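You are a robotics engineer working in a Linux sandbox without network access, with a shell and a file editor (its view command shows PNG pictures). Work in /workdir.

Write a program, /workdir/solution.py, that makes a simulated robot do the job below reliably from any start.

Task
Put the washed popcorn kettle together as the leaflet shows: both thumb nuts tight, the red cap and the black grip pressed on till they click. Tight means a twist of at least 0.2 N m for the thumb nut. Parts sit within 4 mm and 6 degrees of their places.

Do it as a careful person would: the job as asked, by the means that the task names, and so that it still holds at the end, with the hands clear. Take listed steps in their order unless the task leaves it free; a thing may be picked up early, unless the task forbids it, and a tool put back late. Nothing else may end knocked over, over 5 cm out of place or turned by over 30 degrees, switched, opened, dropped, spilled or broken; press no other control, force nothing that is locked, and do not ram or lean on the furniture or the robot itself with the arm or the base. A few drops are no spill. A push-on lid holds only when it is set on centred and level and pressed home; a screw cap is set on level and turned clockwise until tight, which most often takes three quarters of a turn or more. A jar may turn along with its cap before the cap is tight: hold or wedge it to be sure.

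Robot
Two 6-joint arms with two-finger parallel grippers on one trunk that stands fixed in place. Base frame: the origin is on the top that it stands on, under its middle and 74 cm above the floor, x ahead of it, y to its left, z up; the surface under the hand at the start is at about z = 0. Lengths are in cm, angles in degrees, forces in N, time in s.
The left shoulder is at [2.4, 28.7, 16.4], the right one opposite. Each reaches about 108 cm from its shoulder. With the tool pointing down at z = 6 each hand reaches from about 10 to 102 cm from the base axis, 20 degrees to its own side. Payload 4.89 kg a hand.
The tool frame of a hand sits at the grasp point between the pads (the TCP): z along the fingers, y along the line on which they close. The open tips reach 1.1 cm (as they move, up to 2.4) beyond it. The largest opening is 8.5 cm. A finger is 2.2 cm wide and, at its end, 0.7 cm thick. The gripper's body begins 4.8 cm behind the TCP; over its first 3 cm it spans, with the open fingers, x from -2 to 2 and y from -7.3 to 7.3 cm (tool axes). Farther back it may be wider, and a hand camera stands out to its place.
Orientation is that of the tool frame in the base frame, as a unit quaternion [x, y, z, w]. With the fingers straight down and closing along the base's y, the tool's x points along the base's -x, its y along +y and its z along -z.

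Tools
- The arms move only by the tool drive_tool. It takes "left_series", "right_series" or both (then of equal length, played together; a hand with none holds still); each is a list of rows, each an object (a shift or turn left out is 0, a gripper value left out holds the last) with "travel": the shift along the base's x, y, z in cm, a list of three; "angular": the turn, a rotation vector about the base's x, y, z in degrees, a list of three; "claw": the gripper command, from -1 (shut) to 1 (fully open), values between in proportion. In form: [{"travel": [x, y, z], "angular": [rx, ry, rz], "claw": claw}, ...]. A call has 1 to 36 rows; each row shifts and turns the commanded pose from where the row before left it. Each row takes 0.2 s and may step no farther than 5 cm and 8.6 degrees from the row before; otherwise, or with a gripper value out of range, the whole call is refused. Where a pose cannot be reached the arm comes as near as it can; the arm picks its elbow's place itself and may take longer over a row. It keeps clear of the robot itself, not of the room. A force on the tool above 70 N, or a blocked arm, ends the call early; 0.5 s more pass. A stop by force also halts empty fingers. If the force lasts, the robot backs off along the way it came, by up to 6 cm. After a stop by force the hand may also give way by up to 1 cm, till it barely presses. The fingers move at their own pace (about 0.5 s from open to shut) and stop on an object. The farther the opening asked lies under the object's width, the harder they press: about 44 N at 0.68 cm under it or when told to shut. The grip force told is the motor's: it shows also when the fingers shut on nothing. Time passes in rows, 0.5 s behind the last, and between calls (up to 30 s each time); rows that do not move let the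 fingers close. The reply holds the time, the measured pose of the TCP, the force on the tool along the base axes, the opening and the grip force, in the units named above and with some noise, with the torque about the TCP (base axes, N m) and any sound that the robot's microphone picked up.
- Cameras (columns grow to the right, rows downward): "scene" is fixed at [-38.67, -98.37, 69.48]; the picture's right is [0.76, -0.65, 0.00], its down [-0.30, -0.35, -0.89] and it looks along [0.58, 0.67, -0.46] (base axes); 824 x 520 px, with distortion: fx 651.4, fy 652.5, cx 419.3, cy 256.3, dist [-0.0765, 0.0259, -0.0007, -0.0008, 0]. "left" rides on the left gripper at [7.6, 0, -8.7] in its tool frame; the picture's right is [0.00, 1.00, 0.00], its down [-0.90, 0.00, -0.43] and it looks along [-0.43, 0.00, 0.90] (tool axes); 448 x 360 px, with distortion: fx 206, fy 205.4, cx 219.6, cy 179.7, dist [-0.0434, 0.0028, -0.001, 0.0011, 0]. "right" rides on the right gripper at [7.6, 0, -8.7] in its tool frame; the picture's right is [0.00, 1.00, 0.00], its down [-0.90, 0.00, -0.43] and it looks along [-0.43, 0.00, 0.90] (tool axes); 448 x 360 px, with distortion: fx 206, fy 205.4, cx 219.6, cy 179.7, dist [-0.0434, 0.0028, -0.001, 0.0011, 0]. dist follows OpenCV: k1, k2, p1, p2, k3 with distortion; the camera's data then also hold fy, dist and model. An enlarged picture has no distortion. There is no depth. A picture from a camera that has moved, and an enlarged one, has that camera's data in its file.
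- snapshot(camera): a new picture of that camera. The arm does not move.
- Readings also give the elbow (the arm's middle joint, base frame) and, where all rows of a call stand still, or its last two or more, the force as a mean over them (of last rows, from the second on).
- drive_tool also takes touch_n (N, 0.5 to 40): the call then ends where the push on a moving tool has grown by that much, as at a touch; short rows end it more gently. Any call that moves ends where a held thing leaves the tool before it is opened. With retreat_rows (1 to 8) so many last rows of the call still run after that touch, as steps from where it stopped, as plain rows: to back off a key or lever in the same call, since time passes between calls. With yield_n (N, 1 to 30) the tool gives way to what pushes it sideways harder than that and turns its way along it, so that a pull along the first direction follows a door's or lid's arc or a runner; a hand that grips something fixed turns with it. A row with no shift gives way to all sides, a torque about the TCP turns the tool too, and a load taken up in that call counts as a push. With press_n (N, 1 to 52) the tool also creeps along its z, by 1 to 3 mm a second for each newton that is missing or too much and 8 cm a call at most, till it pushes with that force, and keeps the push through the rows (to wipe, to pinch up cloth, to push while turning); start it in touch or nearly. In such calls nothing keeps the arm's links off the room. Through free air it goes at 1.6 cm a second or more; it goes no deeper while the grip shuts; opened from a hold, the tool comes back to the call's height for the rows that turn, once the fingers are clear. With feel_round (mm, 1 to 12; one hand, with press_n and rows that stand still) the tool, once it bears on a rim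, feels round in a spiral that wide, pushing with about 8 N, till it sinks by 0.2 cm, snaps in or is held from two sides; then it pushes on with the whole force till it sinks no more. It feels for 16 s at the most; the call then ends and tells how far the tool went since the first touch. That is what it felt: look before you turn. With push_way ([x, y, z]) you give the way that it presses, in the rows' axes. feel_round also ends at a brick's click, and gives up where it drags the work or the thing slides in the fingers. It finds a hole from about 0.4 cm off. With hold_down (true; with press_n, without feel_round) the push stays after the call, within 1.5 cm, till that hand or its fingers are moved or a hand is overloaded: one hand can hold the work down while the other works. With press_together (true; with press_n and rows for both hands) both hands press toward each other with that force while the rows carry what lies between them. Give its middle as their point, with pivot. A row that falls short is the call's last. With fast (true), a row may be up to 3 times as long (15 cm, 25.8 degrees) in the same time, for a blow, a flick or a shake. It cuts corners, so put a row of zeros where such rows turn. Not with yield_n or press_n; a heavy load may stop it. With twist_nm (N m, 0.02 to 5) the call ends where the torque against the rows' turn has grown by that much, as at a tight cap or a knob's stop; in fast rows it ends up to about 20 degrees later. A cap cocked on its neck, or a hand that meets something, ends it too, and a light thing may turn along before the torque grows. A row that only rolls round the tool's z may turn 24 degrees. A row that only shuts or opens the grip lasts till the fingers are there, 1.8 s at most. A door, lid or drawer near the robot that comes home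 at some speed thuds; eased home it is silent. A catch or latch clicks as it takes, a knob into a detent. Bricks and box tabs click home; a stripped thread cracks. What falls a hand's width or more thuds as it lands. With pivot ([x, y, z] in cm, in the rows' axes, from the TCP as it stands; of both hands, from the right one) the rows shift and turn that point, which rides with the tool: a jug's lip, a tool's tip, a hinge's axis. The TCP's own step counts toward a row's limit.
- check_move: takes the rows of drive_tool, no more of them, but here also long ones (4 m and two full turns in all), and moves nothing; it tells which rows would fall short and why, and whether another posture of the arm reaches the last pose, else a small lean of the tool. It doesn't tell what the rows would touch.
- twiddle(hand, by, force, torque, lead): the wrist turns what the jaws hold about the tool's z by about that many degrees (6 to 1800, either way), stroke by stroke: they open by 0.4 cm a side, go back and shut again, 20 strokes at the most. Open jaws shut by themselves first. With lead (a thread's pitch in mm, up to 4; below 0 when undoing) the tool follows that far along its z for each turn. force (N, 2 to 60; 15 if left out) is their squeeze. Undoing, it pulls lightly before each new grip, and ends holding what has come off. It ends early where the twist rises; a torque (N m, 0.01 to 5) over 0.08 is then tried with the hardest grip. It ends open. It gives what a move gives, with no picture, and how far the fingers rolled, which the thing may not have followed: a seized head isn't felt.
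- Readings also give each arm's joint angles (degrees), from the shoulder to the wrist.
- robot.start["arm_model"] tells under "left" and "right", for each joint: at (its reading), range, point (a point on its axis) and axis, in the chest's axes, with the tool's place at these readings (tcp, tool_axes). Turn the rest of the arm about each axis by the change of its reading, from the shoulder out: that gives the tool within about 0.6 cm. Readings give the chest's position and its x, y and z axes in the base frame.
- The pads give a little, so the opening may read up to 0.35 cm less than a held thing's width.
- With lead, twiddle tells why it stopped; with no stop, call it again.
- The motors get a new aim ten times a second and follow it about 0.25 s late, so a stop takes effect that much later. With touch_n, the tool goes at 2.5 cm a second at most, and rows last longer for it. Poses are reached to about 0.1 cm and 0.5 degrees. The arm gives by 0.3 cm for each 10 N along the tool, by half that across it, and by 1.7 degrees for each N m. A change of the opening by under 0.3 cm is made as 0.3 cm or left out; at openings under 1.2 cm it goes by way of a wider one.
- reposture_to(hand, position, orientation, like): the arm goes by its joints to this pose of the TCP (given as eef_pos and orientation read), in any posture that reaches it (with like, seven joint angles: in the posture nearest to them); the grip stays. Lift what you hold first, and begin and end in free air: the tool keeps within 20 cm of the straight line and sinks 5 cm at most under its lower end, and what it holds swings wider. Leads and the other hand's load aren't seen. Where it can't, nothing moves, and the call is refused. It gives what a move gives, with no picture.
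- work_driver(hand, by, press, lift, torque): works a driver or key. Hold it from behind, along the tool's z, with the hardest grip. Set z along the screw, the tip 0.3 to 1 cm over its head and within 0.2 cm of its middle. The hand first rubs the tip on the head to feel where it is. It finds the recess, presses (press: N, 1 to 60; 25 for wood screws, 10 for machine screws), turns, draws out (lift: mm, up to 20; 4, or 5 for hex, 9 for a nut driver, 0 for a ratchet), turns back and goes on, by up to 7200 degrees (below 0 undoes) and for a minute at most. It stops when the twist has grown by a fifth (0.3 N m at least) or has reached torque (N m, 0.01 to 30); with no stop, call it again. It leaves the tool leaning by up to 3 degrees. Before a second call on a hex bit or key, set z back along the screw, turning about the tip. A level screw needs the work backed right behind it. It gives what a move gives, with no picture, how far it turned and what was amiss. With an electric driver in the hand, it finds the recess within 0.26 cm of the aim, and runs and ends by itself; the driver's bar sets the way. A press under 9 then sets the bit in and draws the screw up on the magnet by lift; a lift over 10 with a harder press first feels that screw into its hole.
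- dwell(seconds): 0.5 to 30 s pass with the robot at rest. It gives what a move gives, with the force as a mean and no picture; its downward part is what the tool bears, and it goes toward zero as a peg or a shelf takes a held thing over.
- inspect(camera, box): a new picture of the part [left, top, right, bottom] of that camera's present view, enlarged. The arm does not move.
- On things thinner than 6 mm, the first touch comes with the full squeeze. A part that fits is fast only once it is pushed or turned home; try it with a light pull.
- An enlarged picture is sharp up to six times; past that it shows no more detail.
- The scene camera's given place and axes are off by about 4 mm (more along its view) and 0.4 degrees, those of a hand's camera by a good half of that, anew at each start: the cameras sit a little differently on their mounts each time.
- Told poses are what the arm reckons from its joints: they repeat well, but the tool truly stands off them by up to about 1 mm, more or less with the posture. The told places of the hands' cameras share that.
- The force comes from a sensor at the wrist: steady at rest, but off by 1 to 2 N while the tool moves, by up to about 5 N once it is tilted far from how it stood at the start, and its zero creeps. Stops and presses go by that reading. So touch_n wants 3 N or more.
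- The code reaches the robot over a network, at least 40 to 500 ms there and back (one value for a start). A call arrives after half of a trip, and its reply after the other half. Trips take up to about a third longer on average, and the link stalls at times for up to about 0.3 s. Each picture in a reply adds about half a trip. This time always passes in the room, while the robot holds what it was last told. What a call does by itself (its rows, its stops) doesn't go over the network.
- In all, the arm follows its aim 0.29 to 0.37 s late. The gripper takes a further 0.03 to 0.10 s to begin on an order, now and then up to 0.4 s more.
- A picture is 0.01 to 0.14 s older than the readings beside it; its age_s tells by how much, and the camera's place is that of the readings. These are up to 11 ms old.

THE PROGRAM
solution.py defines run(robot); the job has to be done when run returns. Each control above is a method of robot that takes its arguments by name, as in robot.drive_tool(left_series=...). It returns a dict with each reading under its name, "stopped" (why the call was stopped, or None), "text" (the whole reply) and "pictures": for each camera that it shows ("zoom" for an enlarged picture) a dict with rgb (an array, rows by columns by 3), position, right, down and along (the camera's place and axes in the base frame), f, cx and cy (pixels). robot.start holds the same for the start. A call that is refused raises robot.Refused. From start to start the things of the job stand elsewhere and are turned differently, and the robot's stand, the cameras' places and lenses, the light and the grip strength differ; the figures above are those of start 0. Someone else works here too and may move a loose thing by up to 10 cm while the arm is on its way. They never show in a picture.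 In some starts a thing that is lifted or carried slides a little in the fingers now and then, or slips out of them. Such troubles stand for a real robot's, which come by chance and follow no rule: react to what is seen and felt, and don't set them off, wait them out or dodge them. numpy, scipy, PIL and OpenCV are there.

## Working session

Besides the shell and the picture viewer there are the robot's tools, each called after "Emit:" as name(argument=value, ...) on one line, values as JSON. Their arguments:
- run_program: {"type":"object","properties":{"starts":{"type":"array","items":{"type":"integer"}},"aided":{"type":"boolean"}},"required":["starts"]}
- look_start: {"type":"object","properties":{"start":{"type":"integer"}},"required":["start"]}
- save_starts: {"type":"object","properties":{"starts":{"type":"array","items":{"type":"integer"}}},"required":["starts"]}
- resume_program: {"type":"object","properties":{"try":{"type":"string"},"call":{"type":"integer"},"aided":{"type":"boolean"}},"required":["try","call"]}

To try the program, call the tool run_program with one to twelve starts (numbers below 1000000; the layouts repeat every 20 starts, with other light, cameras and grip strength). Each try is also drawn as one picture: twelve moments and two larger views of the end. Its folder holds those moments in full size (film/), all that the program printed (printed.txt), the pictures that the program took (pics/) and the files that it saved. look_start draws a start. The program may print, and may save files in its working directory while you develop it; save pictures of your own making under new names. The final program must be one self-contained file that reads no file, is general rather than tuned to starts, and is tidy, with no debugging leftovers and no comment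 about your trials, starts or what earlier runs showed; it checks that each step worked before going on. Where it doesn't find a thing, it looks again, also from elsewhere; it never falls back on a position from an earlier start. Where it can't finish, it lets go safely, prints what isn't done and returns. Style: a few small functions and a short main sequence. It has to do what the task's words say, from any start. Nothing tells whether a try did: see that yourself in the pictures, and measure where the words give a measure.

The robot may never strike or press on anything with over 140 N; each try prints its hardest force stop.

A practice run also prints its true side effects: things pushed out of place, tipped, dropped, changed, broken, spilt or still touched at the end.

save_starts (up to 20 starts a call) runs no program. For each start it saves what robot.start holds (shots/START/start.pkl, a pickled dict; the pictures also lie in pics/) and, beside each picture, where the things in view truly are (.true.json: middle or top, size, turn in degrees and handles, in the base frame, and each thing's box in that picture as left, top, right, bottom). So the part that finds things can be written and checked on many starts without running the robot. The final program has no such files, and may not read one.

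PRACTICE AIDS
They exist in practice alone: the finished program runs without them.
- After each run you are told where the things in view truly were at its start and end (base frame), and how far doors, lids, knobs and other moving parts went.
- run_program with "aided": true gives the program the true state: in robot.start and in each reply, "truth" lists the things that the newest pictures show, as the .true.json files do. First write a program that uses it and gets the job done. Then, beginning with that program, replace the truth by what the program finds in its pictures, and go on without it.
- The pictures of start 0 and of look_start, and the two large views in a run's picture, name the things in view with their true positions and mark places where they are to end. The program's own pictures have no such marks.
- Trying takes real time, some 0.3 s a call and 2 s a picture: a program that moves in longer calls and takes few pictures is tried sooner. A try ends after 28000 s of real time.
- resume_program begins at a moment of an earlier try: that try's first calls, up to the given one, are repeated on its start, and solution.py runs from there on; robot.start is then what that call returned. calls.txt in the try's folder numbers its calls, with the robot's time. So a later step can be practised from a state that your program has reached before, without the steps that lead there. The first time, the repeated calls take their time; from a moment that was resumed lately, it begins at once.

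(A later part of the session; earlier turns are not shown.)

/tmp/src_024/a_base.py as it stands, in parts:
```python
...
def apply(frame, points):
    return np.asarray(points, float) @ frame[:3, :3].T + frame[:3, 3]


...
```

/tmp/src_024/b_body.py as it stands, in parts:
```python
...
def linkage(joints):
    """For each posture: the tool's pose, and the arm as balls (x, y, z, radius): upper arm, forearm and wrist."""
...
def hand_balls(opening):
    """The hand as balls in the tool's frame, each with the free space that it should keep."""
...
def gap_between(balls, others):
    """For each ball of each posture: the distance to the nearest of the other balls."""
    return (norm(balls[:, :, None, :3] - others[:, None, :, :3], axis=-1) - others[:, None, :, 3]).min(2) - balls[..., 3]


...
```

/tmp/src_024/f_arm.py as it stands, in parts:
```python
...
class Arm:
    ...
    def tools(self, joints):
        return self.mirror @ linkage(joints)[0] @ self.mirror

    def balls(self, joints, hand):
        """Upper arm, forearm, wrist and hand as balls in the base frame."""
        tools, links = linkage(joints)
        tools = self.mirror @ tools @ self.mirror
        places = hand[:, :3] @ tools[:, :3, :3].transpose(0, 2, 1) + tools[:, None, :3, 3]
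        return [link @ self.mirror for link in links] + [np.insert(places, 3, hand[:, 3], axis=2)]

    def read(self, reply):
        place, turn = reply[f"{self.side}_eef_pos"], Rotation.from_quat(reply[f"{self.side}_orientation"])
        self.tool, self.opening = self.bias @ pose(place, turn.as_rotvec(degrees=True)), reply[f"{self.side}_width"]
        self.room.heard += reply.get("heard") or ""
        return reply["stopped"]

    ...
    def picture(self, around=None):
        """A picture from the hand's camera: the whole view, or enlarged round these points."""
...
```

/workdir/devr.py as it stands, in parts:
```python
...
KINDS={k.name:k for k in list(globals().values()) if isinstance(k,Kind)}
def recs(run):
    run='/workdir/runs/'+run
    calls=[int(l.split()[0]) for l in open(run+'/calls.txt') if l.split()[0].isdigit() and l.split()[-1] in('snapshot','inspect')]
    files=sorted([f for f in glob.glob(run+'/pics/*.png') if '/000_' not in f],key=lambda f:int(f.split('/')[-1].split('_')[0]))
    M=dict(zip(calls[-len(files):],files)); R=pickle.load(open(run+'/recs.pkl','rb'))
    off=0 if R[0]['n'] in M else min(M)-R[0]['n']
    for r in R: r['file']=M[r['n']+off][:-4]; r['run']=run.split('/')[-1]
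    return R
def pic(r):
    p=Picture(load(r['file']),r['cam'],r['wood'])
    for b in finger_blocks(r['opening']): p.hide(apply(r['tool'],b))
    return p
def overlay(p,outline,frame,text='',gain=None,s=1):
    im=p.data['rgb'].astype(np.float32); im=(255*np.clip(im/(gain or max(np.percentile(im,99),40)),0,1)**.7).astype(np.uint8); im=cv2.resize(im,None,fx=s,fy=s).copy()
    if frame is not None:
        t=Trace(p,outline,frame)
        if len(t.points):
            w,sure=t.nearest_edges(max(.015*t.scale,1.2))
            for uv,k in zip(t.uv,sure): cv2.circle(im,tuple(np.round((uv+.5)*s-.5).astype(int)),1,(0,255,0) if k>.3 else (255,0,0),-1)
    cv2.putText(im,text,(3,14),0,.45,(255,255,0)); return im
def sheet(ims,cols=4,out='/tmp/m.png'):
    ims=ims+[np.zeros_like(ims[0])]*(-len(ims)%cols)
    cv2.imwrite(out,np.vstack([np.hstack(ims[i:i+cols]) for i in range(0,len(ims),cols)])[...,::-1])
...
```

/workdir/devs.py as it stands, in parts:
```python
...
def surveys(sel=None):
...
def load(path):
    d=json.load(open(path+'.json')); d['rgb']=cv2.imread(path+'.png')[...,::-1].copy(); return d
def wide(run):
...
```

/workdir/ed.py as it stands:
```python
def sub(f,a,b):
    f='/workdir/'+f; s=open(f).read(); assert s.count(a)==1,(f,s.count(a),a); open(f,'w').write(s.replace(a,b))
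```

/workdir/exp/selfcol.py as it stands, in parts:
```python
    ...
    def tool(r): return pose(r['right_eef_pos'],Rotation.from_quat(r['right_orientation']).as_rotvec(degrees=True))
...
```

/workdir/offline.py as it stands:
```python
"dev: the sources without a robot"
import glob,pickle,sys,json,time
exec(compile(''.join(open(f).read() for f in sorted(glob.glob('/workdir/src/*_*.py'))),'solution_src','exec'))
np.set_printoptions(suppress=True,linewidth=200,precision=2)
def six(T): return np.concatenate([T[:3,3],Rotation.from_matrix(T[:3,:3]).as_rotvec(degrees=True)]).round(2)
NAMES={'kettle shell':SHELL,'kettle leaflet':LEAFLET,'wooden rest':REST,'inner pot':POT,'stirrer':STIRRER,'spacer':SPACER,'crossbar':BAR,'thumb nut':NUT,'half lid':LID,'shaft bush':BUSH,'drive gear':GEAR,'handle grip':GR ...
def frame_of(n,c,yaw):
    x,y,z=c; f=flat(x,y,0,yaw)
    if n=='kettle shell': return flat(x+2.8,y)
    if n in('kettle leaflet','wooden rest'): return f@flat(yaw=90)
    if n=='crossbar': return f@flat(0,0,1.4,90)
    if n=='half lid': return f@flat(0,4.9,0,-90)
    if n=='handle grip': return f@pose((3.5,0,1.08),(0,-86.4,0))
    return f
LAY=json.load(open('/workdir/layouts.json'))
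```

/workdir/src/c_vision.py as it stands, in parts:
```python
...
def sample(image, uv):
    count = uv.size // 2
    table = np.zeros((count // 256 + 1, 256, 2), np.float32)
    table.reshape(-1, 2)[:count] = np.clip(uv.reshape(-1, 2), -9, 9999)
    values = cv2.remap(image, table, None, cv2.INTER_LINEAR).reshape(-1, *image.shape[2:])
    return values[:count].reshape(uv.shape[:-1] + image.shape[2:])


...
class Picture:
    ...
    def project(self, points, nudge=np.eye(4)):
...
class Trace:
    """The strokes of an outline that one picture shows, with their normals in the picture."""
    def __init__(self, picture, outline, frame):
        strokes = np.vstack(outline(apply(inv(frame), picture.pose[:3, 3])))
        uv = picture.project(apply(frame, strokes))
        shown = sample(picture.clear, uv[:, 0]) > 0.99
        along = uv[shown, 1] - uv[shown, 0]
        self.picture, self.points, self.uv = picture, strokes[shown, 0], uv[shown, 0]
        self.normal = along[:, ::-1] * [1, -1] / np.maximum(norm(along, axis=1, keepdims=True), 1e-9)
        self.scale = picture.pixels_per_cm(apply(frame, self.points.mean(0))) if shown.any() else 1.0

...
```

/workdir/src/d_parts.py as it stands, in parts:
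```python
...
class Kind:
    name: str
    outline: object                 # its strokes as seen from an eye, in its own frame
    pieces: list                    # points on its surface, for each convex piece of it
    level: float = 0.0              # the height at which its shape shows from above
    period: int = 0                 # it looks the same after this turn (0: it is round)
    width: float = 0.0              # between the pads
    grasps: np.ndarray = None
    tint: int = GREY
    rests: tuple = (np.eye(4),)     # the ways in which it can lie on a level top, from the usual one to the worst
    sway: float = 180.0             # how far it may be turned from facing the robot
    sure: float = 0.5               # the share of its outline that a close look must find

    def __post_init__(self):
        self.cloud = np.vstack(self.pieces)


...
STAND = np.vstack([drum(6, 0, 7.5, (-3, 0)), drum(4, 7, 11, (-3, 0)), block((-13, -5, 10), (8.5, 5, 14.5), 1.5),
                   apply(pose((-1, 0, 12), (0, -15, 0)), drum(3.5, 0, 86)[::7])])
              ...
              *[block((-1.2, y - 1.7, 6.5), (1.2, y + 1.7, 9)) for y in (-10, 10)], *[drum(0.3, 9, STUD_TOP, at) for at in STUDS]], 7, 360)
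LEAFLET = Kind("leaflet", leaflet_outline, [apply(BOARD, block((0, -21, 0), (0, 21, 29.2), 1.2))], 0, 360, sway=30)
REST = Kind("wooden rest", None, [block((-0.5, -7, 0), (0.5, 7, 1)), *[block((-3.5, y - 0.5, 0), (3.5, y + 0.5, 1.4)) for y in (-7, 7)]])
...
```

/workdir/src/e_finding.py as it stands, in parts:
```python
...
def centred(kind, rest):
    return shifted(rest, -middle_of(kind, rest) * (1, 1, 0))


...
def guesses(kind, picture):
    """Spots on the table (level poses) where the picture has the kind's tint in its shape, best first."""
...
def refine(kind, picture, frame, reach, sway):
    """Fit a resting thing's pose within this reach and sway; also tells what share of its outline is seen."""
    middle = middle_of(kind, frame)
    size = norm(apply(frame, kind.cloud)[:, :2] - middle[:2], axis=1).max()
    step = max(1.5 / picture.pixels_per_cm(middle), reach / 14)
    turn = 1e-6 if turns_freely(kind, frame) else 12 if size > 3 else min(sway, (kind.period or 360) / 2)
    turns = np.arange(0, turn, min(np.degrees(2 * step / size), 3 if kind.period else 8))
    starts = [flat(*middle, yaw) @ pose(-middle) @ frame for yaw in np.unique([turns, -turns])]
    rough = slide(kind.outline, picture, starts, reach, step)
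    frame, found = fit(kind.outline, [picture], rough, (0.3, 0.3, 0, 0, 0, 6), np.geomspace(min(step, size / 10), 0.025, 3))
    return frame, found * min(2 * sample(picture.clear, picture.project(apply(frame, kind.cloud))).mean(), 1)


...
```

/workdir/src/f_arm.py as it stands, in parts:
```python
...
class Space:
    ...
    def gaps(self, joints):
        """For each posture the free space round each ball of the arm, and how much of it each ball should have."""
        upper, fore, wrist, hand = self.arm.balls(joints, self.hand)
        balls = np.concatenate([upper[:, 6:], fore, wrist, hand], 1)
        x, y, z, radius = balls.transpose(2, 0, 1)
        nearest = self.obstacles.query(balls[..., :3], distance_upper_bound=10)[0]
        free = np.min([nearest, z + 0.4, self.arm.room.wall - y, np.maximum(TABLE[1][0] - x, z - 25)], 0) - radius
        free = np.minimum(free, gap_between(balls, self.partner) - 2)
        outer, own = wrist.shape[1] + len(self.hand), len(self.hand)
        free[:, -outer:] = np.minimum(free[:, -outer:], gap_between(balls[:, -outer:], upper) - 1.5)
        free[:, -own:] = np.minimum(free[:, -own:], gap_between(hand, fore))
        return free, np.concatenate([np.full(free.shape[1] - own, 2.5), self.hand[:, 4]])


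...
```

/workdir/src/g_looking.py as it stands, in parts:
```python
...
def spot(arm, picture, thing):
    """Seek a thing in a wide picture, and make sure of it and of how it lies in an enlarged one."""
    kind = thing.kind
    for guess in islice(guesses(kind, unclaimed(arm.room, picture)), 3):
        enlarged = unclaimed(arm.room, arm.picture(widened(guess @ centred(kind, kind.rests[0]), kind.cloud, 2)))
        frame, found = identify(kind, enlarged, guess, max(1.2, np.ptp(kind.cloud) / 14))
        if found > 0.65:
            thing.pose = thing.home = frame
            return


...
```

```bash
cd /workdir && grep -h -i "see . leaflet" runs/02[3-5]_start*/printed.txt | cut -c1-200; python3 - <<'E'
exec(open('/workdir/offline.py').read())
for k,L in LAY.items():
    d={t[0]:t for t in L} if isinstance(L[0],list) else None
    if d is None: print(L[0]); break
    s=frame_of(*d['kettle shell'][:3]); l=frame_of(*d['kettle leaflet'][:3]); print(k,six(s)[:2],six(l)[[0,1,5]],six(inv(s)@l)[[0,1,5]])
E
```

```text
 13   19    see r leaflet 0.37 at [ 17.24 -71.22   0.  ] yaw -89.8 d [0.14 0.55] 0.2 
 14   19    see r leaflet 0.14 at [ -4.81 -71.34   0.  ] yaw -89.6 d [1.19 0.44] 0.4 
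 32   38    see r leaflet 0.53 at [ 63.16 -25.08   0.  ] yaw -6.3 d [ 0.59 -1.27] -1.3 true-c [ 2.7 -1.4  0.1] yaw -92.0 tilt 0
 33   38    see r leaflet 0.43 at [ 40.06 -71.43   0.  ] yaw -89.9 d [1.26 0.34] 0.1 
 39   45    see r leaflet 0.46 at [ -4.65 -71.24   0.  ] yaw -89.7 d [1.35 0.54] 0.3 
 40   45    see r leaflet 0.47 at [ 15.18 -71.16   0.  ] yaw -89.8 d [-1.22  0.62] 0.2 
 49   60    see l leaflet 0.47 at [34.45 67.01  0.  ] yaw 89.9 d [ 1.25 -0.47] -0.1 
 50   60    see l leaflet 0.38 at [12.03 67.02  0.  ] yaw 90.0 d [ 1.23 -0.46] -0.0 
 56   67    see l leaflet 0.43 at [27.3  67.17  0.  ] yaw 89.9 d [ 1.1  -0.31] -0.1 
 57   67    see l leaflet 0.34 at [ 2.76 67.15  0.  ] yaw 90.1 d [-0.34 -0.33] 0.1 
 62   72    see l leaflet 0.53 at [13.59 67.11  0.  ] yaw 90.2 d [-0.71 -0.37] 0.2 
 67   79    see l leaflet 0.43 at [48.88 67.02  0.  ] yaw 89.9 d [ 0.98 -0.46] -0.1 
 68   79    see l leaflet 0.38 at [25.38 67.04  0.  ] yaw 89.9 d [-0.12 -0.44] -0.1 
 73   85    see l leaflet 0.35 at [-5.46  5.21  0.  ] yaw 86.5 d [-0.47  0.75] 1.5 
 80   99    see r leaflet 0.59 at [ 20.82 -71.1    0.  ] yaw -90.1 d [-1.18 -0.02] -0.1 true-c [41.6 41.5  0.1] yaw -92.0 tilt 0
 81   99    see r leaflet 0.45 at [  1.05 -70.73   0.  ] yaw -92.6 d [1.45 0.35] -2.6 
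 87  108    see r leaflet 0.58 at [ 15.27 -71.45   0.  ] yaw -89.9 d [-1.13  0.33] 0.1 true-c [47.1 41.9  0.1] yaw -92.0 tilt 0
 88  108    see r leaflet 0.23 at [ -4.81 -71.44   0.  ] yaw -90.1 d [1.19 0.34] -0.1 
 93  115    see r leaflet 0.36 at [ 15.2  -71.86   0.  ] yaw -90.2 d [0.2  0.62] -0.2 
 94  115    see r leaflet 0.39 at [5.17 7.68 0.  ] yaw -154.4 d [-0.38  1.16] 0.6 
 99  125    see r leaflet 0.54 at [ 62.42 -25.59   0.  ] yaw -2.4 d [-0.14 -1.09] 2.6 true-c [ 3.5 -0.7  0.1] yaw -92.0 tilt 0
100  125    see r leaflet 0.62 at [ 65.43 -46.22   0.  ] yaw 48.3 d [-0.11 -0.19] -1.7 true-c [-0.7 22.7  0.1] yaw -92.0 tilt 0
 13   15    see r leaflet 0.07 at [-6.05 46.05  0.  ] yaw 84.1 d [-0.05  0.97] -5.9 
 14   15    see r leaflet 0.49 at [ 54.38 -35.35   0.  ] yaw -21.2 d [ 0.41 -0.16] -1.2 
 33   31    see r leaflet 0.51 at [ 31.19 -76.66   0.  ] yaw -90.0 d [-0.61  0.72] -0.0 true-c [32.7 39.2  0.1] yaw -90.0 tilt 0
 34   31    see r leaflet 0.77 at [ 63.96 -33.99   0.  ] yaw -0.4 d [-0.02 -0.69] -0.4 true-c [ 3.4 -0.   0.1] yaw -90.0 tilt 0
 13   18    see r leaflet 0.50 at [ 34.32 -65.82   0.  ] yaw -90.2 d [0.42 0.36] -0.2 
 14   18    see r leaflet 0.09 at [-5.69 44.12  0.  ] yaw 87.3 d [0.31 0.44] -2.7 
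 35   31    see r leaflet 0.59 at [ 63.49 -29.78   0.  ] yaw -2.5 d [ 0.23 -1.08] 2.5 true-c [ 3.3 -0.4  0.1] yaw -92.0 tilt 0
 36   31    see r leaflet 0.41 at [ 45.91 -66.47   0.  ] yaw -90.1 d [-0.59  0.41] -0.1 
 47   40    see r leaflet 0.36 at [ -0.54 -66.04   0.  ] yaw -89.5 d [1.26 0.14] 0.5 
 48   40    see r leaflet 0.48 at [ 21.88 -65.95   0.  ] yaw -90.0 d [1.28 0.22] -0.0 
 61   53    see l leaflet 0.09 at [16.99 56.55  0.  ] yaw -78.3 d [ 0.59 -1.17] 11.7 
 62   53    see l leaflet 0.06 at [-7.63 56.56  0.  ] yaw -102.1 d [-1.63 -1.16] -12.1 
 70   60    see l leaflet 0.23 at [30.86 56.42  0.  ] yaw -79.6 d [-0.24 -1.3 ] 10.4 
 71   60    see l leaflet 0.28 at [ 9.08 56.93  0.  ] yaw -102.6 d [ 0.38 -0.79] -12.6 
 77   64    see l leaflet 0.26 at [16.56 56.52  0.  ] yaw -77.6 d [-0.54 -1.2 ] 12.4 
 78   64    see l leaflet 0.17 at [-7.24 56.42  0.  ] yaw -101.4 d [-1.94 -1.3 ] -11.4 
 83   69    see l leaflet 0.03 at [29.2 56.8  0. ] yaw -90.2 d [-1.2  -0.92] -0.2 
 84   69    see l leaflet 0.03 at [53.97 56.76  0.  ] yaw -90.5 d [ 1.17 -0.96] -0.5 
 95   86    see r leaflet 0.76 at [ 22.52 -65.46   0.  ] yaw -90.3 d [1.22 0.02] -0.3 true-c [40.8 32.   0.1] yaw -92.0 tilt 0
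 13   15    see r leaflet 0.82 at [ 62.78 -26.8    0.  ] yaw -5.5 d [0.21 0.5 ] -0.5 true-c [ 3.2 -0.3  0.1] yaw -95.0 tilt 0
 13   16    see r leaflet 0.84 at [ 64.03 -34.07   0.  ] yaw -0.3 d [0.05 0.63] -0.3 true-c [3.4 0.  0.1] yaw -90.0 tilt 0
 13   15    see r leaflet 0.80 at [ 59.67 -24.83   0.  ] yaw -0.9 d [-0.11  0.07] -0.9 true-c [ 3.5 -0.   0.1] yaw -90.0 tilt 0
 13   16    see r leaflet 0.91 at [ 64.39 -38.89   0.  ] yaw 0.6 d [0.42 1.11] -4.4 true-c [3.4 0.4 0.1] yaw -89.0 tilt 0
 13   16    see r leaflet 0.90 at [ 63.23 -17.07   0.  ] yaw 0.8 d [-0.05 -0.57] 0.8 true-c [3.4 0.5 0.1] yaw -89.0 tilt 0
 13   18    see r leaflet 0.82 at [ 63.79 -27.2    0.  ] yaw 2.0 d [-0.18  3.7 ] -3.0 true-c [3.5 0.2 0.1] yaw -88.0 tilt 0
 13   15    see r leaflet 0.87 at [ 63.74 -24.36  -0.  ] yaw -0.5 tilt 0 n 120 d [-0.24 -0.16] -0.5 true-c [3.6 0.3 0.1] yaw -90.0 tilt 0
 13   14    see r leaflet 0.80 at [ 64.71 -32.96   0.  ] yaw -1.1 tilt 0 n 120 d [0.03 0.34] -1.1 true-c [ 3.  -0.4  0.1] yaw -91.0 tilt 0
 13   15    see r leaflet 0.87 at [ 61.63 -20.07   0.  ] yaw 7.7 tilt 0 n 120 d [-0.2   0.73] -2.3 true-c [3.5 0.7 0.1] yaw -82.0 tilt 0
 14   16    see r leaflet 0.64 at [ 63.99 -20.65   0.  ] yaw -13.0 tilt 0 n 120 d [ 0.02 -1.75] -8.0 true-c [ 2.6 -4.5  0.1] yaw -92.0 tilt 0
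 15   16    see r leaflet 0.72 at [73.15  4.2   0.  ] yaw -39.6 tilt 0 n 74 d [2.64 2.84] -9.6 true-c [ -7.3 -30.8   0.1] yaw -92.0 tilt 0
{'name': 'inner pot', 'c': [54.0, 12.7, 4.1], 'yaw': -177.0}
```

```bash
cd /workdir && python3 - <<'E'
exec(open('/workdir/devr.py').read())
R=[r for r in recs('025_start72') if r['kind']=='leaflet']
ims=[cv2.resize(overlay(pic(r),LEAFLET.outline,r['frame'],'%d %.2f'%(r['n'],r['found'])),(448,360)) for r in R]
ims+=[cv2.resize(overlay(pic(r),LEAFLET.outline,r['start'],'start %d'%r['n']),(448,360)) for r in R]
ims.append(cv2.imread('runs/025_start72/pics/013_right.png')[...,::-1].copy())
sheet(ims,3)
E
```

```text
(no output)
```

View /tmp/m.png

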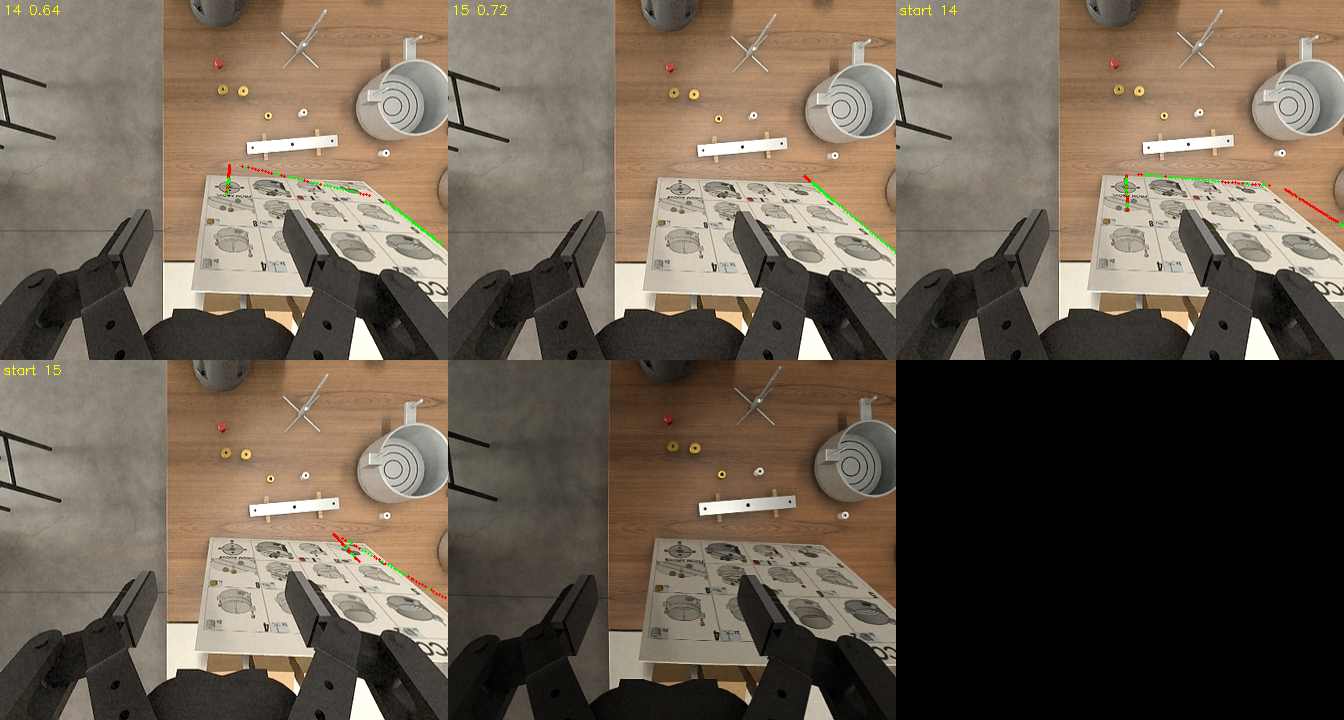

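```bash
cd /workdir && cat > /tmp/leaf.py <<'E'
exec(open('/workdir/devr.py').read())
def lay(n): 
    return {t['name']:frame_of(t['name'],t['c'],t['yaw']) for t in LAY[str(n%20)]}
P=[]
for run in sorted(glob.glob('/workdir/runs/0[12]*_start*')):
    n=int(run.split('start')[1])
    for p in wide(run):
        if p.side=='right' and norm(p.tool[:3,3]-(56,-42,40))<2: P.append((run[-11:],n,p)); break
for n,pics,_ in surveys():
    for p in pics:
        if p.side=='right' and p.tool[0,3]>50 and p.tool[1,3]<-30: P.append(('s%s'%p.tool[:3,3].round(),n,p))
print(len(P))
for name,n,p in P:
    T=lay(n)['kettle leaflet']; out=[]
    for g in islice(guesses(LEAFLET,p),3):
        s=g@centred(LEAFLET,np.eye(4)); row='g%s'%six(inv(T)@s)[[1,5]].round()
        for reach in (3.7,7.5):
            f,found=refine(LEAFLET,p,s,reach,180); row+=' %.2f%s'%(found,six(inv(T)@f)[[0,1,5]].round())
        out.append(row)
    print(name,n,' | '.join(out))
E
python3 /tmp/leaf.py | sed 's/  */ /g'
```

```text
33
023_start60 60 g[ 2. -3.] 0.82[ 0. 0. -1.] 0.82[ 0. 0. -1.] | g[ 23. -28.] 0.53[ 6. 26. -38.] 0.72[ 10. 30. -38.]
023_start61 61 g[1. 0.] 0.82[ 0. 0. -0.] 0.81[ 0. 0. -0.]
023_start62 62 g[ 1. -3.] 0.79[ 0. 0. -1.] 0.81[ 1. 0. -2.] | g[ 22. -28.] 0.35[ 6. 24. -39.] 0.57[ 10. 29. -43.] | g[-47. 2.] 0.00[-44. -47. 6.] 0.17[-43. -41. -8.]
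024_start63 63 g[-0. 0.] 0.83[ 0. 0. -1.] 0.85[ 0. 0. -1.] | g[ 21. -25.] 0.50[ 1. 19. -35.] 0.68[ 8. 28. -37.] | g[-53. 5.] 0.01[-40. -51. -3.] 0.19[-40. -46. -5.]
024_start64 64 g[-1. 0.] 0.84[ 0. -0. -0.] 0.83[ 0. -0. -0.] | g[ 20. -30.] 0.54[ 3. 19. -41.] 0.53[ 4. 19. -41.] | g[30. 25.] 0.52[-30. 30. 28.] 0.48[-36. 22. 14.]
024_start65 65 g[-0. 0.] 0.82[ 0. -0. -1.] 0.82[ 0. -0. -1.] | g[ 22. -10.] 0.71[-0. 20. 1.] 0.27[10. 24. 3.]
024_start66 66 g[-1. 4.] 0.89[ 0. -0. -0.] 0.90[ 0. -0. -0.]
024_start67 67 g[ 0. -1.] 0.93[ 0. -0. -0.] 0.95[ 0. -0. -0.] | g[ 21. -26.] 0.45[ 6. 25. -18.] 0.34[ 7. 28. -33.] | g[-59. -1.] 0.00[-46. -58. -11.] 0.17[-46. -52. -13.]
024_start68 68 g[-4. 3.] 0.82[ 0. -0. 0.] 0.83[ 0. -0. -0.] | g[ 21. -32.] 0.40[ 2. 20. -41.] 0.82[ 9. 28. -42.] | g[12. 18.] 0.45[-17. 15. 16.] 0.50[-17. 15. 16.]
025_start69 69 g[-0. 0.] 0.84[-0. -0. -0.] 0.84[-0. -0. -0.] | g[ 23. -30.] 0.51[ 6. 26. -38.] 0.59[ 9. 30. -38.] | g[-52. 0.] 0.07[-44. -54. -5.] 0.15[-46. -45. -12.]
025_start70 70 g[0. 1.] 0.78[1. 0. 0.] 0.76[ 1. 0. -1.] | g[ 22. -29.] 0.44[ 3. 18. -39.] 0.28[ 9. 15. -22.]
025_start71 71 g[-1. 2.] 0.86[-0. -0. -0.] 0.88[-0. -0. -0.] | g[ 23. -33.] 0.45[ 4. 24. -45.] 0.47[ 8. 29. -37.] | g[-49. -8.] 0.05[-49. -52. -15.] 0.18[-50. -43. -19.]
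025_start72 72 g[ 6. -3.] 0.64[ 2. 4. -7.] 0.81[ 1. -0. -2.] | g[ 26. -28.] 0.63[ 9. 29. -38.] 0.60[ 11. 32. -37.] | g[-52. 2.] 0.00[-44. -49. -7.] 0.14[-44. -47. -8.]
s[ 56. -42. 40.] 20 g[ 2. -3.] 0.84[-0. 0. -1.] 0.84[-0. 0. -0.] | g[ 23. -28.] 0.62[ 6. 26. -37.] 0.72[ 9. 30. -38.]
s[ 56. -42. 40.] 21 g[0. 0.] 0.76[ 0. -0. -2.] 0.77[ 0. -0. -2.]
s[ 56. -42. 40.] 22 g[ 2. -3.] 0.83[ 0. 0. -1.] 0.83[ 0. 0. -1.] | g[ 22. -28.] 0.53[ 4. 22. -42.] 0.55[ 10. 29. -42.] | g[-48. 2.] 0.00[-44. -45. -8.] 0.23[-43. -41. -9.]
s[ 56. -42. 40.] 23 g[-0. 0.] 0.79[ 1. -0. -2.] 0.82[ 1. -0. -2.] | g[ 21. -25.] 0.53[ 2. 18. -35.] 0.78[ 9. 28. -38.] | g[-53. 5.] 0.00[-41. -51. -6.] 0.20[-40. -47. -6.]
s[ 56. -42. 40.] 24 g[0. 0.] 0.78[ 1. 0. -2.] 0.77[ 1. 0. -2.]
s[ 56. -42. 40.] 25 g[-0. 0.] 0.75[ 0. -0. -2.] 0.76[ 0. -0. -2.] | g[ 22. -10.] 0.70[-0. 20. 2.] 0.70[-0. 20. 2.]
s[ 56. -42. 40.] 26 g[ 0. -1.] 0.83[ 0. 0. -2.] 0.82[ 0. 0. -2.]
s[ 56. -42. 40.] 27 g[ 3. -1.] 0.81[ 0. -1. 0.] 0.85[ 0. -1. -0.] | g[ 24. -26.] 0.36[ 6. 27. -33.] 0.31[ 9. 31. -33.] | g[-17. -1.] 0.39[-10. -13. 4.] 0.38[-10. -10. 4.]
s[ 56. -42. 40.] 28 g[-2. 3.] 0.80[ 0. 0. -0.] 0.82[ 0. 0. -0.] | g[ 21. -32.] 0.47[ 5. 24. -42.] 0.80[ 9. 28. -42.] | g[-47. -2.] 0.05[-45. -49. -11.] 0.19[-47. -40. -14.]
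s[ 56. -42. 40.] 29 g[-0. 0.] 0.85[ 0. -0. -0.] 0.86[ 0. -0. -0.] | g[ 21. -30.] 0.49[ 7. 24. -21.] 0.57[ 8. 28. -39.]
s[ 56. -42. 40.] 30 g[-0. 1.] 0.74[ 0. 0. -2.] 0.75[ 0. 0. -2.] | g[ 21. -29.] 0.39[ 2. 18. -40.] 0.24[ 9. 15. -23.]
s[ 56. -42. 40.] 31 g[0. 2.] 0.88[0. 0. 0.] 0.89[0. 0. 0.] | g[ 23. -33.] 0.49[ 4. 25. -46.] 0.44[ 8. 29. -37.] | g[-49. -8.] 0.00[-51. -46. -16.] 0.16[-50. -43. -20.]
s[ 56. -42. 40.] 32 g[ 2. -3.] 0.84[ 0. -0. -0.] 0.88[ 0. -0. -1.] | g[ 23. -28.] 0.51[ 6. 27. -37.] 0.62[ 9. 30. -37.] | g[-53. 2.] 0.00[-44. -50. -5.] 0.17[-44. -46. -10.]
s[ 56. -42. 40.] 33 g[-0. 0.] 0.78[-0. 0. 0.] 0.79[-0. 0. 0.] | g[ 25. -25.] 0.46[ 7. 27. -37.] 0.60[ 11. 32. -38.] | g[ 29. -25.] 0.29[-33. 25. -15.] 0.46[-24. 32. -16.]
s[ 56. -42. 40.] 34 g[-0. 2.] 0.68[ 0. -0. -0.] 0.69[ 0. -0. -1.]
s[ 56. -42. 40.] 35 g[-0. 0.] 0.82[ 0. -0. -1.] 0.78[ 0. -0. -1.] | g[ 24. -30.] 0.80[ 9. 27. -41.] 0.83[ 11. 30. -41.] | g[-49. 0.] 0.03[-47. -48. -12.] 0.17[-46. -43. -11.]
s[ 56. -42. 40.] 36 g[ 1. -2.] 0.82[-0. -0. -1.] 0.83[-0. -0. -1.] | g[ 22. -32.] 0.63[ 7. 25. -41.] 0.71[ 10. 29. -41.] | g[-49. -2.] 0.01[-45. -51. -10.] 0.15[-48. -42. -14.]
s[ 56. -42. 40.] 37 g[-0. 0.] 0.82[-0. -0. -1.] 0.79[-0. -0. -1.] | g[ 22. -30.] 0.52[ 6. 25. -39.] 0.65[ 9. 29. -39.] | g[-52. 0.] 0.03[-43. -55. -6.] 0.17[-46. -45. -12.]
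s[ 56. -42. 40.] 38 g[-0. -1.] 0.84[ 0. -0. -1.] 0.85[ 0. -0. -1.] | g[ 25. -31.] 0.67[ 8. 28. -39.] 0.69[ 11. 31. -39.]
s[ 56. -42. 40.] 39 g[-0. 0.] 0.83[-0. -1. -1.] 0.84[-0. -1. -1.] | g[37. 25.] 0.38[-32. 40. 28.] 0.46[-25. 30. 38.]
```

```bash
cd /workdir && cat > /tmp/sc.py <<'E'
exec(open('/workdir/offline.py').read())
import re,collections
D=pickle.load(open('runs/026_start72/selfcol.pkl','rb'))
print(collections.Counter(re.sub(r'[\d.]+','#',t)[:230] for Q,t in D).most_common(12))
for Q,t in D[:8]: print(t[:400])
E
python3 /tmp/sc.py
```

```text
[('every row is in reach', 448), ("right hand would fall short: row #, #, #, #, #, #, #, #, # (row #: the arm would meet the robot's body; short by # cm and # degrees; no clear posture reaches the last pose from here)", 7), ("right hand would fall short: row #, #, #, #, #, #, #, #, #, # (row #: the arm would meet the robot's body; short by # cm and # degrees; no clear posture reaches the last pose from here; it does with the tool turned by [-#, -#, #] ", 5), ("right hand would fall short: row #, #, # (row #: the arm would meet the robot's body; short by # cm and # degrees; no clear posture reaches the last pose from here)", 5), ("right hand would fall short: row # (row #: the arm would meet the robot's body; short by # cm and # degrees; no clear posture reaches the last pose from here; it does with the tool turned by [#, -#, #] degrees about the base axes)", 5), ("right hand would fall short: row #, #, #, #, #, #, #, #, #, # (row #: the arm would meet the robot's body; short by # cm and # degrees; no clear posture reaches the last pose from here)", 5), ('right hand would fall short: row #, # (row #: the arm would meet the other arm; short by # cm and # degrees; no clear posture reaches the last pose from here; it does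 with the tool turned by [#, #, -#] degrees about the base axes)', 5), ("right hand would fall short: row #, #, # (row #: the arm would meet the robot's body; short by # cm and # degrees; no clear posture reaches the last pose from here; it does with the tool turned by [-#, #, #] degrees about the base", 4), ("right hand would fall short: row # (row #: the arm would meet the robot's body; short by # cm and # degrees; no clear posture reaches the last pose from here; it does with the tool turned by [-#, #, -#] degrees about the base axes", 4), ("right hand would fall short: row #, #, # (row #: the arm would meet the robot's body; short by # cm and # degrees; no clear posture reaches the last pose from here; it does with the tool turned by [-#, -#, #] degrees about the bas", 4), ("right hand would fall short: row #, #, #, #, # (row #: the arm would meet the robot's body; short by # cm and # degrees; no clear posture reaches the last pose from here; it does with the tool turned by [-#, -#, #] degrees about t", 4), ("right hand would fall short: row # (row #: the arm would meet the robot's body; short by # cm and # degrees; no clear posture reaches the last pose from here; it does with the tool turned by [-#, #, #] degrees about the base axes)", 4)]
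every row is in reach
every row is in reach
every row is in reach
every row is in reach
every row is in reach
right hand would fall short: row 31, 32, 33, 34, 35, 36 (row 31: the arm would meet the robot's body; short by 0.6 cm and 1.0 degrees; no clear posture reaches the last pose from here; it does with the tool turned by [8.0, 12.0, 3.0] degrees about the base axes)
every row is in reach
right hand would fall short: row 21, 22, 23, 24, 25, 26, 27, 28, 29, 30, 31, 32, 33, 34, 35, 36 (row 21: the arm would meet the robot's body; short by 0.7 cm and 3.0 degrees; no clear posture reaches the last pose from here)
```

```bash
cd /workdir && cat > /tmp/sc.py <<'E'
exec(open('/workdir/offline.py').read())
import re,collections
D=pickle.load(open('runs/026_start72/selfcol.pkl','rb'))
print(collections.Counter(re.search(r'\(row \d+: ([^;]*)',t).group(1) if 'row ' in t and 'every' not in t else 'ok' for Q,t in D))
stand=cKDTree(STAND); hb=hand_balls(8.5)
OK=[];BAD=[]
for Q,t in D:
    if 'every row' in t: OK+=list(Q[14::3]); continue
    m=re.search(r'\(row (\d+): ([^;]*)',t); r=int(m.group(1))
    OK+=list(Q[14:r-2:2])
    if 'body' in m.group(2): BAD.append(Q[r-1])
OK=np.array(OK);BAD=np.array(BAD); print(len(OK),len(BAD))
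pickle.dump((OK,BAD),open('/tmp/sc.pkl','wb'))
def groups(Q):
    tools,(up,fo,wr)=linkage(Q); hand=np.insert(hb[:,:3]@tools[:,:3,:3].transpose(0,2,1)+tools[:,None,:3,3],3,hb[:,3],axis=2)
    A={'fore':fo,'wr0':wr[:,:4],'wr1':wr[:,4:7],'wr2':wr[:,7:],'fing':hand[:,:18],'body':hand[:,18:20],'cam':hand[:,20:22],'back':hand[:,22:]}
    B={'foot':up[:,:2],'col':up[:,2:6],'sh':up[:,6:9],'upper':up[:,9:],'elbow':fo[:,:3],'fore':fo[:,3:]}
    G={}
    for a,x in A.items():
        for b,y in B.items():
            if a=='fore' and b not in('foot','col') or (a[:2]=='wr' and b=='fore'): continue
            G[a+'/'+b]=gap_between(x,y).min(1)
        G[a+'/stand']=(stand.query(x[...,:3])[0]-x[...,3]).min(1)
    return G
GO,GB=groups(OK),groups(BAD); names=list(GO); MB=np.array([GB[k] for k in names])
for i,k in enumerate(names):
    sel=MB.argmin(0)==i
    if sel.any() or GO[k].min()<3: print('%-12s ok min %.1f p0.3 %.1f | bad n %d'%(k,GO[k].min(),np.percentile(GO[k],.3),sel.sum()),np.sort(GB[k][sel]).round(1)[-12:])
E
python3 /tmp/sc.py; grep -h "check_move" runs/02[345]_start*/printed.txt | cut -c1-140 | sed 's/^ *[0-9]* *[0-9]* *//' | sed 's/row [0-9, ]*(/(/' | sort | uniq -c | sort -rn | head -20
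```

```text
Counter({'ok': 448, "the arm would meet the robot's body": 198, 'the arm would meet the other arm': 54})
5391 198
fore/col     ok min 2.0 p0.3 4.5 | bad n 0 []
fore/stand   ok min -2.7 p0.3 0.8 | bad n 7 [-1.3 -1.  -0.6  0.6  0.8  1.1  2.9]
wr0/col      ok min 1.8 p0.3 4.2 | bad n 11 [2.5 2.7 2.8 2.8 2.9 3.1 3.1 3.5 3.5 3.6 4.3]
wr0/stand    ok min -2.5 p0.3 1.4 | bad n 2 [-1.8  1.3]
wr1/upper    ok min 2.7 p0.3 7.8 | bad n 1 [0.9]
wr1/stand    ok min -3.6 p0.3 0.5 | bad n 5 [-3.2 -2.1 -1.8 -1.3  0.6]
wr2/upper    ok min 2.9 p0.3 6.9 | bad n 0 []
wr2/stand    ok min -3.4 p0.3 0.1 | bad n 20 [-1.9 -1.8 -1.8 -1.8 -1.6 -1.6 -1.6 -1.3 -1.2 -1.1 -1.1 -0.7]
fing/foot    ok min -0.1 p0.3 4.0 | bad n 4 [-1.3  0.9  1.4  3.2]
fing/col     ok min 0.4 p0.3 1.6 | bad n 24 [1.6 2.1 2.2 2.5 2.5 2.6 2.6 2.6 2.7 3.1 3.1 3.4]
fing/sh      ok min -0.5 p0.3 0.9 | bad n 66 [2.5 2.6 2.8 2.9 3.  3.  3.2 3.2 3.2 3.3 3.4 3.6]
fing/upper   ok min 1.3 p0.3 2.6 | bad n 7 [1.9 2.  2.  2.3 2.9 3.1 3.2]
fing/fore    ok min 1.0 p0.3 2.2 | bad n 2 [0.4 2.7]
fing/stand   ok min -1.4 p0.3 -1.1 | bad n 14 [-1.3 -1.3 -1.2 -1.1 -1.  -0.9 -0.8 -0.7 -0.6 -0.5 -0.2  3.1]
body/sh      ok min 2.4 p0.3 4.3 | bad n 0 []
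body/fore    ok min -0.2 p0.3 3.0 | bad n 1 [-0.6]
body/stand   ok min -2.6 p0.3 -1.2 | bad n 5 [-2.7 -2.6 -1.3 -0.8 -0.3]
cam/col      ok min 1.9 p0.3 5.4 | bad n 2 [1.  1.4]
cam/sh       ok min 1.5 p0.3 2.9 | bad n 9 [1.  1.  1.3 1.5 1.6 1.9 1.9 2.  3.5]
cam/fore     ok min -2.6 p0.3 -0.1 | bad n 2 [-3.9 -3.1]
cam/stand    ok min -1.4 p0.3 -0.5 | bad n 6 [-1.7 -1.6 -1.4 -1.3 -1.  -0.1]
back/sh      ok min 1.2 p0.3 3.7 | bad n 3 [1.2 1.3 1.3]
back/upper   ok min 1.1 p0.3 4.8 | bad n 0 []
back/fore    ok min 1.0 p0.3 2.4 | bad n 0 []
back/stand   ok min -2.2 p0.3 -0.2 | bad n 7 [-2.1 -1.9 -1.8 -1.8 -1.7 -1.6 -1.6]
     16 check_move: right hand would fall short: (row 22: the arm would meet the robot's body; short by 1.2 cm and 0.0 degrees; no
     13 check_move: right hand would fall short: (row 27: the arm would meet the robot's body; short by 0.7 cm and 2.0 degrees
     13 check_move: right hand would fall short: (row 26: the arm would meet the robot's body; short by 0.8 cm and 5.0 degrees
     13 check_move: right hand would fall short: (row 26: the arm would meet the robot's body; short by 0.4 cm and 3.0 deg
     13 check_move: right hand would fall short: (row 26: the arm would meet the robot's body; short by 0.4 cm and 2.0 deg
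      8 check_move: right hand would fall short: (row 20: the arm would meet the robot's body; short by 1.2 cm and 0.0 degrees; no
      8 check_move: right hand would fall short: (row 17: the arm would meet the robot's body; short by 1.2 cm and 0.0 degrees; no
      7 check_move: right hand would fall short: (row 27: the arm would meet the robot's body; short by 0.7 cm and 4.0 degrees
      7 check_move: right hand would fall short: (row 27: the arm would meet the robot's body; short by 0.7 cm and 3.0 degrees
      7 check_move: right hand would fall short: (row 27: the arm would meet the robot's body; short by 0.6 cm and 2.0 degrees
      7 check_move: right hand would fall short: (row 26: the arm would meet the robot's body; short by 0.6 cm and 3.0 degrees
      1 check_move: right hand would fall short: (row 25: the arm would meet the robot's body; short by 1.0 cm and 0.0 degrees; no
      1 check_move: right hand would fall short: (row 24: the arm would meet the robot's body; short by 1.0 cm and 0.0 degrees; no
      1 check_move: right hand would fall short: (row 23: the arm would meet the robot's body; short by 1.0 cm and 0.0 degrees; no
      1 check_move: right hand would fall short: (row 22: the arm would meet the robot's body; short by 1.0 cm and 0.0 degrees; no
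      1 check_move: right hand would fall short: (row 21: the arm would meet the robot's body; short by 0.9 cm and 0.0 degrees; no
      1 check_move: right hand would fall short: (row 19: the arm would meet the robot's body; short by 0.9 cm and 0.0 degrees; no
      1 check_move: right hand would fall short: (row 18: the arm would meet the robot's body; short by 1.0 cm and 0.0 degrees; no
      1 check_move: right hand would fall short: (row 16: the arm would meet the robot's body; short by 0.9 cm and 0.0 degrees; no
```

```bash
cd /workdir && cp -r src /tmp/src_025 && python3 - <<'E'
from ed import sub
# leaflet
sub('src/d_parts.py',"""    sure: float = 0.5               # the share of its outline that a close look must find
""","""    sure: float = 0.5               # the share of its outline that a close look must find
    shown: float = 0.5              # the share of its outline that a look should have in view
""")
sub('src/d_parts.py',"0, 360, sway=30)","0, 360, sway=30, shown=1)")
sub('src/c_vision.py',"""        self.picture, self.points, self.uv = picture, strokes[shown, 0], uv[shown, 0]
""","""        self.picture, self.points, self.uv, self.share = picture, strokes[shown, 0], uv[shown, 0], shown.mean()
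""")
sub('src/e_finding.py',"""    return frame, found * min(2 * sample(picture.clear, picture.project(apply(frame, kind.cloud))).mean(), 1)
""","""    return frame, found * min(Trace(picture, kind.outline, frame).share / kind.shown, 1)
""")
sub('src/g_looking.py',"max(1.2, np.ptp(kind.cloud) / 14))","max(1.2, np.ptp(kind.cloud) ** 2 / 300))")
# self collision
sub('src/f_arm.py',"gap_between(balls[:, -outer:], upper) - 1.5)","gap_between(balls[:, -outer:], upper) - 4)")
E
cat > /tmp/cmp.py <<'E'
exec(open('/workdir/devr.py').read())
print({k.name:round(np.ptp(k.cloud)**2/300,1) for k in KINDS.values()})
n=0
for run in ('024_start64','024_start66','024_start63','025_start69','025_start70','025_start72'):
    for r in recs(run):
        if r['tag']!='refine' or r['found']<.45: continue
        k=KINDS[r['kind']]; p=pic(r); n+=1
        old=min(2*sample(p.clear,p.project(apply(r['frame'],k.cloud))).mean(),1); new=min(Trace(p,k.outline,r['frame']).share/k.shown,1)
        if abs(old-new)>.03: print(run,r['n'],k.name,'%.2f old %.2f new %.2f'%(r['found'],old,new))
print(n)
E
python3 /tmp/cmp.py; grep -n -B12 -A6 "70 N\|above 70" runs/025_start*/printed.txt | cut -c1-210 | head -60
```

```text
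{'shell': np.float64(2.4), 'leaflet': np.float64(7.5), 'wooden rest': np.float64(0.8), 'stud': np.float64(0.5), 'peg': np.float64(0.3), 'shaft': np.float64(0.6), 'inner pot': np.float64(0.9), 'stirrer': np.float64(1.2), 'spacer': np.float64(0.0), 'crossbar': np.float64(1.9), 'thumb nut': np.float64(0.0), 'half lid': np.float64(0.9), 'shaft bush': np.float64(0.0), 'drive gear': np.float64(0.1), 'black grip': np.float64(0.2), 'red cap': np.float64(0.0)}
024_start64 13 leaflet 0.84 old 1.00 new 0.97
024_start64 86 drive gear 0.98 old 1.00 new 0.88
024_start66 13 leaflet 0.91 old 1.00 new 0.82
025_start72 15 leaflet 0.72 old 0.84 new 0.62
523
runs/025_start72/printed.txt-244-435  654     sink 0.62 [ 26.01 -18.21   2.62] F [-2.2, 0.5, 0.9] calls 2
runs/025_start72/printed.txt-245-435  654   lower True part-seat [-0.   -0.01  0.02]
runs/025_start72/printed.txt-246-441  664    see r stud 1.00 at [34.97 -7.37 -0.  ] yaw -0.1 tilt 0 n 48 d [0.01 0.02] -0.0 
runs/025_start72/printed.txt-247-441  664   >> STAGING [ 26.8 -20. ] tilt 90 -> 90
runs/025_start72/printed.txt-248-445  669    see r spacer 0.90 at [ 25.95 -19.23   0.9 ] yaw 88.8 tilt 90 n 108 d [-0.05 -0.03] -1.2 true-c [ 0.1 -0.1 -0.1] yaw -1.0 tilt 90
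runs/025_start72/printed.txt-249-445  669    see r spacer 0.40 at [ 25.93 -20.04   0.  ] yaw 90.0 tilt 0 n 105 d [-0.07 -0.04] -0.0 
runs/025_start72/printed.txt-250-445  669    see r spacer 0.88 at [ 25.92 -20.8    0.9 ] yaw -91.2 tilt 90 n 108 d [-0.08 -1.6 ] 178.8 true-c [ 0.1 -0.1 -0.1] yaw -1.0 tilt 90
runs/025_start72/printed.txt-251-453  680    shut 0.85 w 1.63 [-0.    0.06  0.06 -0.06 -0.   -0.  ]
runs/025_start72/printed.txt-252-453  680    free 1.00 w 1.63 [-0.26  0.    0.17  0.08 -1.53 -0.  ]
runs/025_start72/printed.txt-253-454  682   took right lean 0/90 hold [ 1.12 -0.01  1.86] w 1.63
runs/025_start72/printed.txt-254-457  690    free 1.00 w 1.63 [-0.04 -0.03  0.04 -0.02 -0.19 -0.  ]
runs/025_start72/printed.txt-255-457  690   firm  w 1.63
runs/025_start72/printed.txt:256:458  696   STOPPED drive_tool stopped in row 23 (right hand): the force on the tool passed its limit at 70 N (the readings are from after the stop); the commanded pose is now th
runs/025_start72/printed.txt-257-459  697     sink 0.59 [ 25.67 -20.14   2.75] F [-0.9, 0.5, -0.5] calls 2
runs/025_start72/printed.txt-258-459  697   lower True part-seat [-0.01 -0.12 -0.01]
runs/025_start72/printed.txt-259-465  708    see r stud 1.00 at [34.95 -7.38 -0.  ] yaw -0.1 tilt 0 n 48 d [-0.01  0.01] -0.0 
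runs/025_start72/printed.txt-260-465  708   >> STAGING [ 26.8 -20. ] tilt 90 -> 90
runs/025_start72/printed.txt-261-469  717    see r spacer 0.86 at [ 26.79 -20.12   0.9 ] yaw -0.0 tilt 90 n 109 d [-0.01 -0.12] -0.0 true-c [ 0.   0.  -0.1] yaw -90.0 tilt 90
runs/025_start72/printed.txt-262-469  717    see r spacer 0.44 at [ 26.   -20.12   0.  ] yaw -0.0 tilt 0 n 105 d [-0.   -0.12] -0.0 
--
runs/025_start72/printed.txt-295-530  817     sink 0.57 [ 25.53 -19.98   2.73] F [-0.3, 0.4, -0.3] calls 2
runs/025_start72/printed.txt-296-530  817   lower True part-seat [-0.03  0.   -0.04]
runs/025_start72/printed.txt-297-536  828    see r stud 0.98 at [34.96 -7.41 -0.  ] yaw -0.1 tilt 0 n 48 d [-0.   -0.02] -0.0 
runs/025_start72/printed.txt-298-536  828   >> STAGING [ 26.8 -20. ] tilt 90 -> 90
runs/025_start72/printed.txt-299-540  837    see r spacer 0.88 at [ 26.8 -20.    0.9] yaw 1.1 tilt 90 n 109 d [-0. -0.] 1.1 true-c [ 0.   0.  -0.1] yaw -90.0 tilt 90
runs/025_start72/printed.txt-300-540  837    see r spacer 0.39 at [ 26.   -20.02   0.  ] yaw -0.0 tilt 0 n 105 d [ 0.   -0.02] -0.0 
runs/025_start72/printed.txt-301-540  837    see r spacer 0.88 at [ 26.8 -20.    0.9] yaw 1.1 tilt 90 n 109 d [-0. -0.] 1.1 true-c [ 0.   0.  -0.1] yaw -90.0 tilt 90
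runs/025_start72/printed.txt-302-548  848    shut 0.85 w 1.67 [ 0.   -0.02  0.03 -0.27 -0.   -0.  ]
runs/025_start72/printed.txt-303-548  848    free 1.00 w 1.67 [-0.22 -0.    0.14 -0.17 -1.47 -0.  ]
runs/025_start72/printed.txt-304-549  850   took right lean 0/89 hold [1.14 0.02 1.81] w 1.67
runs/025_start72/printed.txt-305-552  851    free 1.00 w 1.67 [-0.08  0.    0.04 -0.11 -0.23 -0.  ]
runs/025_start72/printed.txt-306-552  851   firm  w 1.67
runs/025_start72/printed.txt:307:554  858   STOPPED drive_tool stopped in row 2 (right hand): the force on the tool passed its limit at 70 N (the readings are from after the stop); the commanded pose is now the
runs/025_start72/printed.txt-308-554  858     sink 0.58 [ 25.67 -20.05   2.68] F [-0.4, -0.6, -0.9] calls 2
runs/025_start72/printed.txt-309-554  858   lower True part-seat [ 0.02 -0.06 -0.02]
runs/025_start72/printed.txt-310-560  869    see r stud 0.98 at [34.96 -7.38 -0.  ] yaw -0.1 tilt 0 n 48 d [0.   0.01] -0.0 
runs/025_start72/printed.txt-311-560  869   >> STAGING [ 26.8 -20. ] tilt 90 -> 90
runs/025_start72/printed.txt-312-564  878    see r spacer 0.84 at [ 26.89 -20.05   0.9 ] yaw 0.3 tilt 90 n 109 d [ 0.09 -0.05] 0.3 true-c [ 0.   0.1 -0.1] yaw -90.0 tilt 90
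runs/025_start72/printed.txt-313-564  878    see r spacer 0.43 at [ 26.09 -20.06   0.  ] yaw -0.0 tilt 0 n 105 d [ 0.09 -0.06] -0.0 
```

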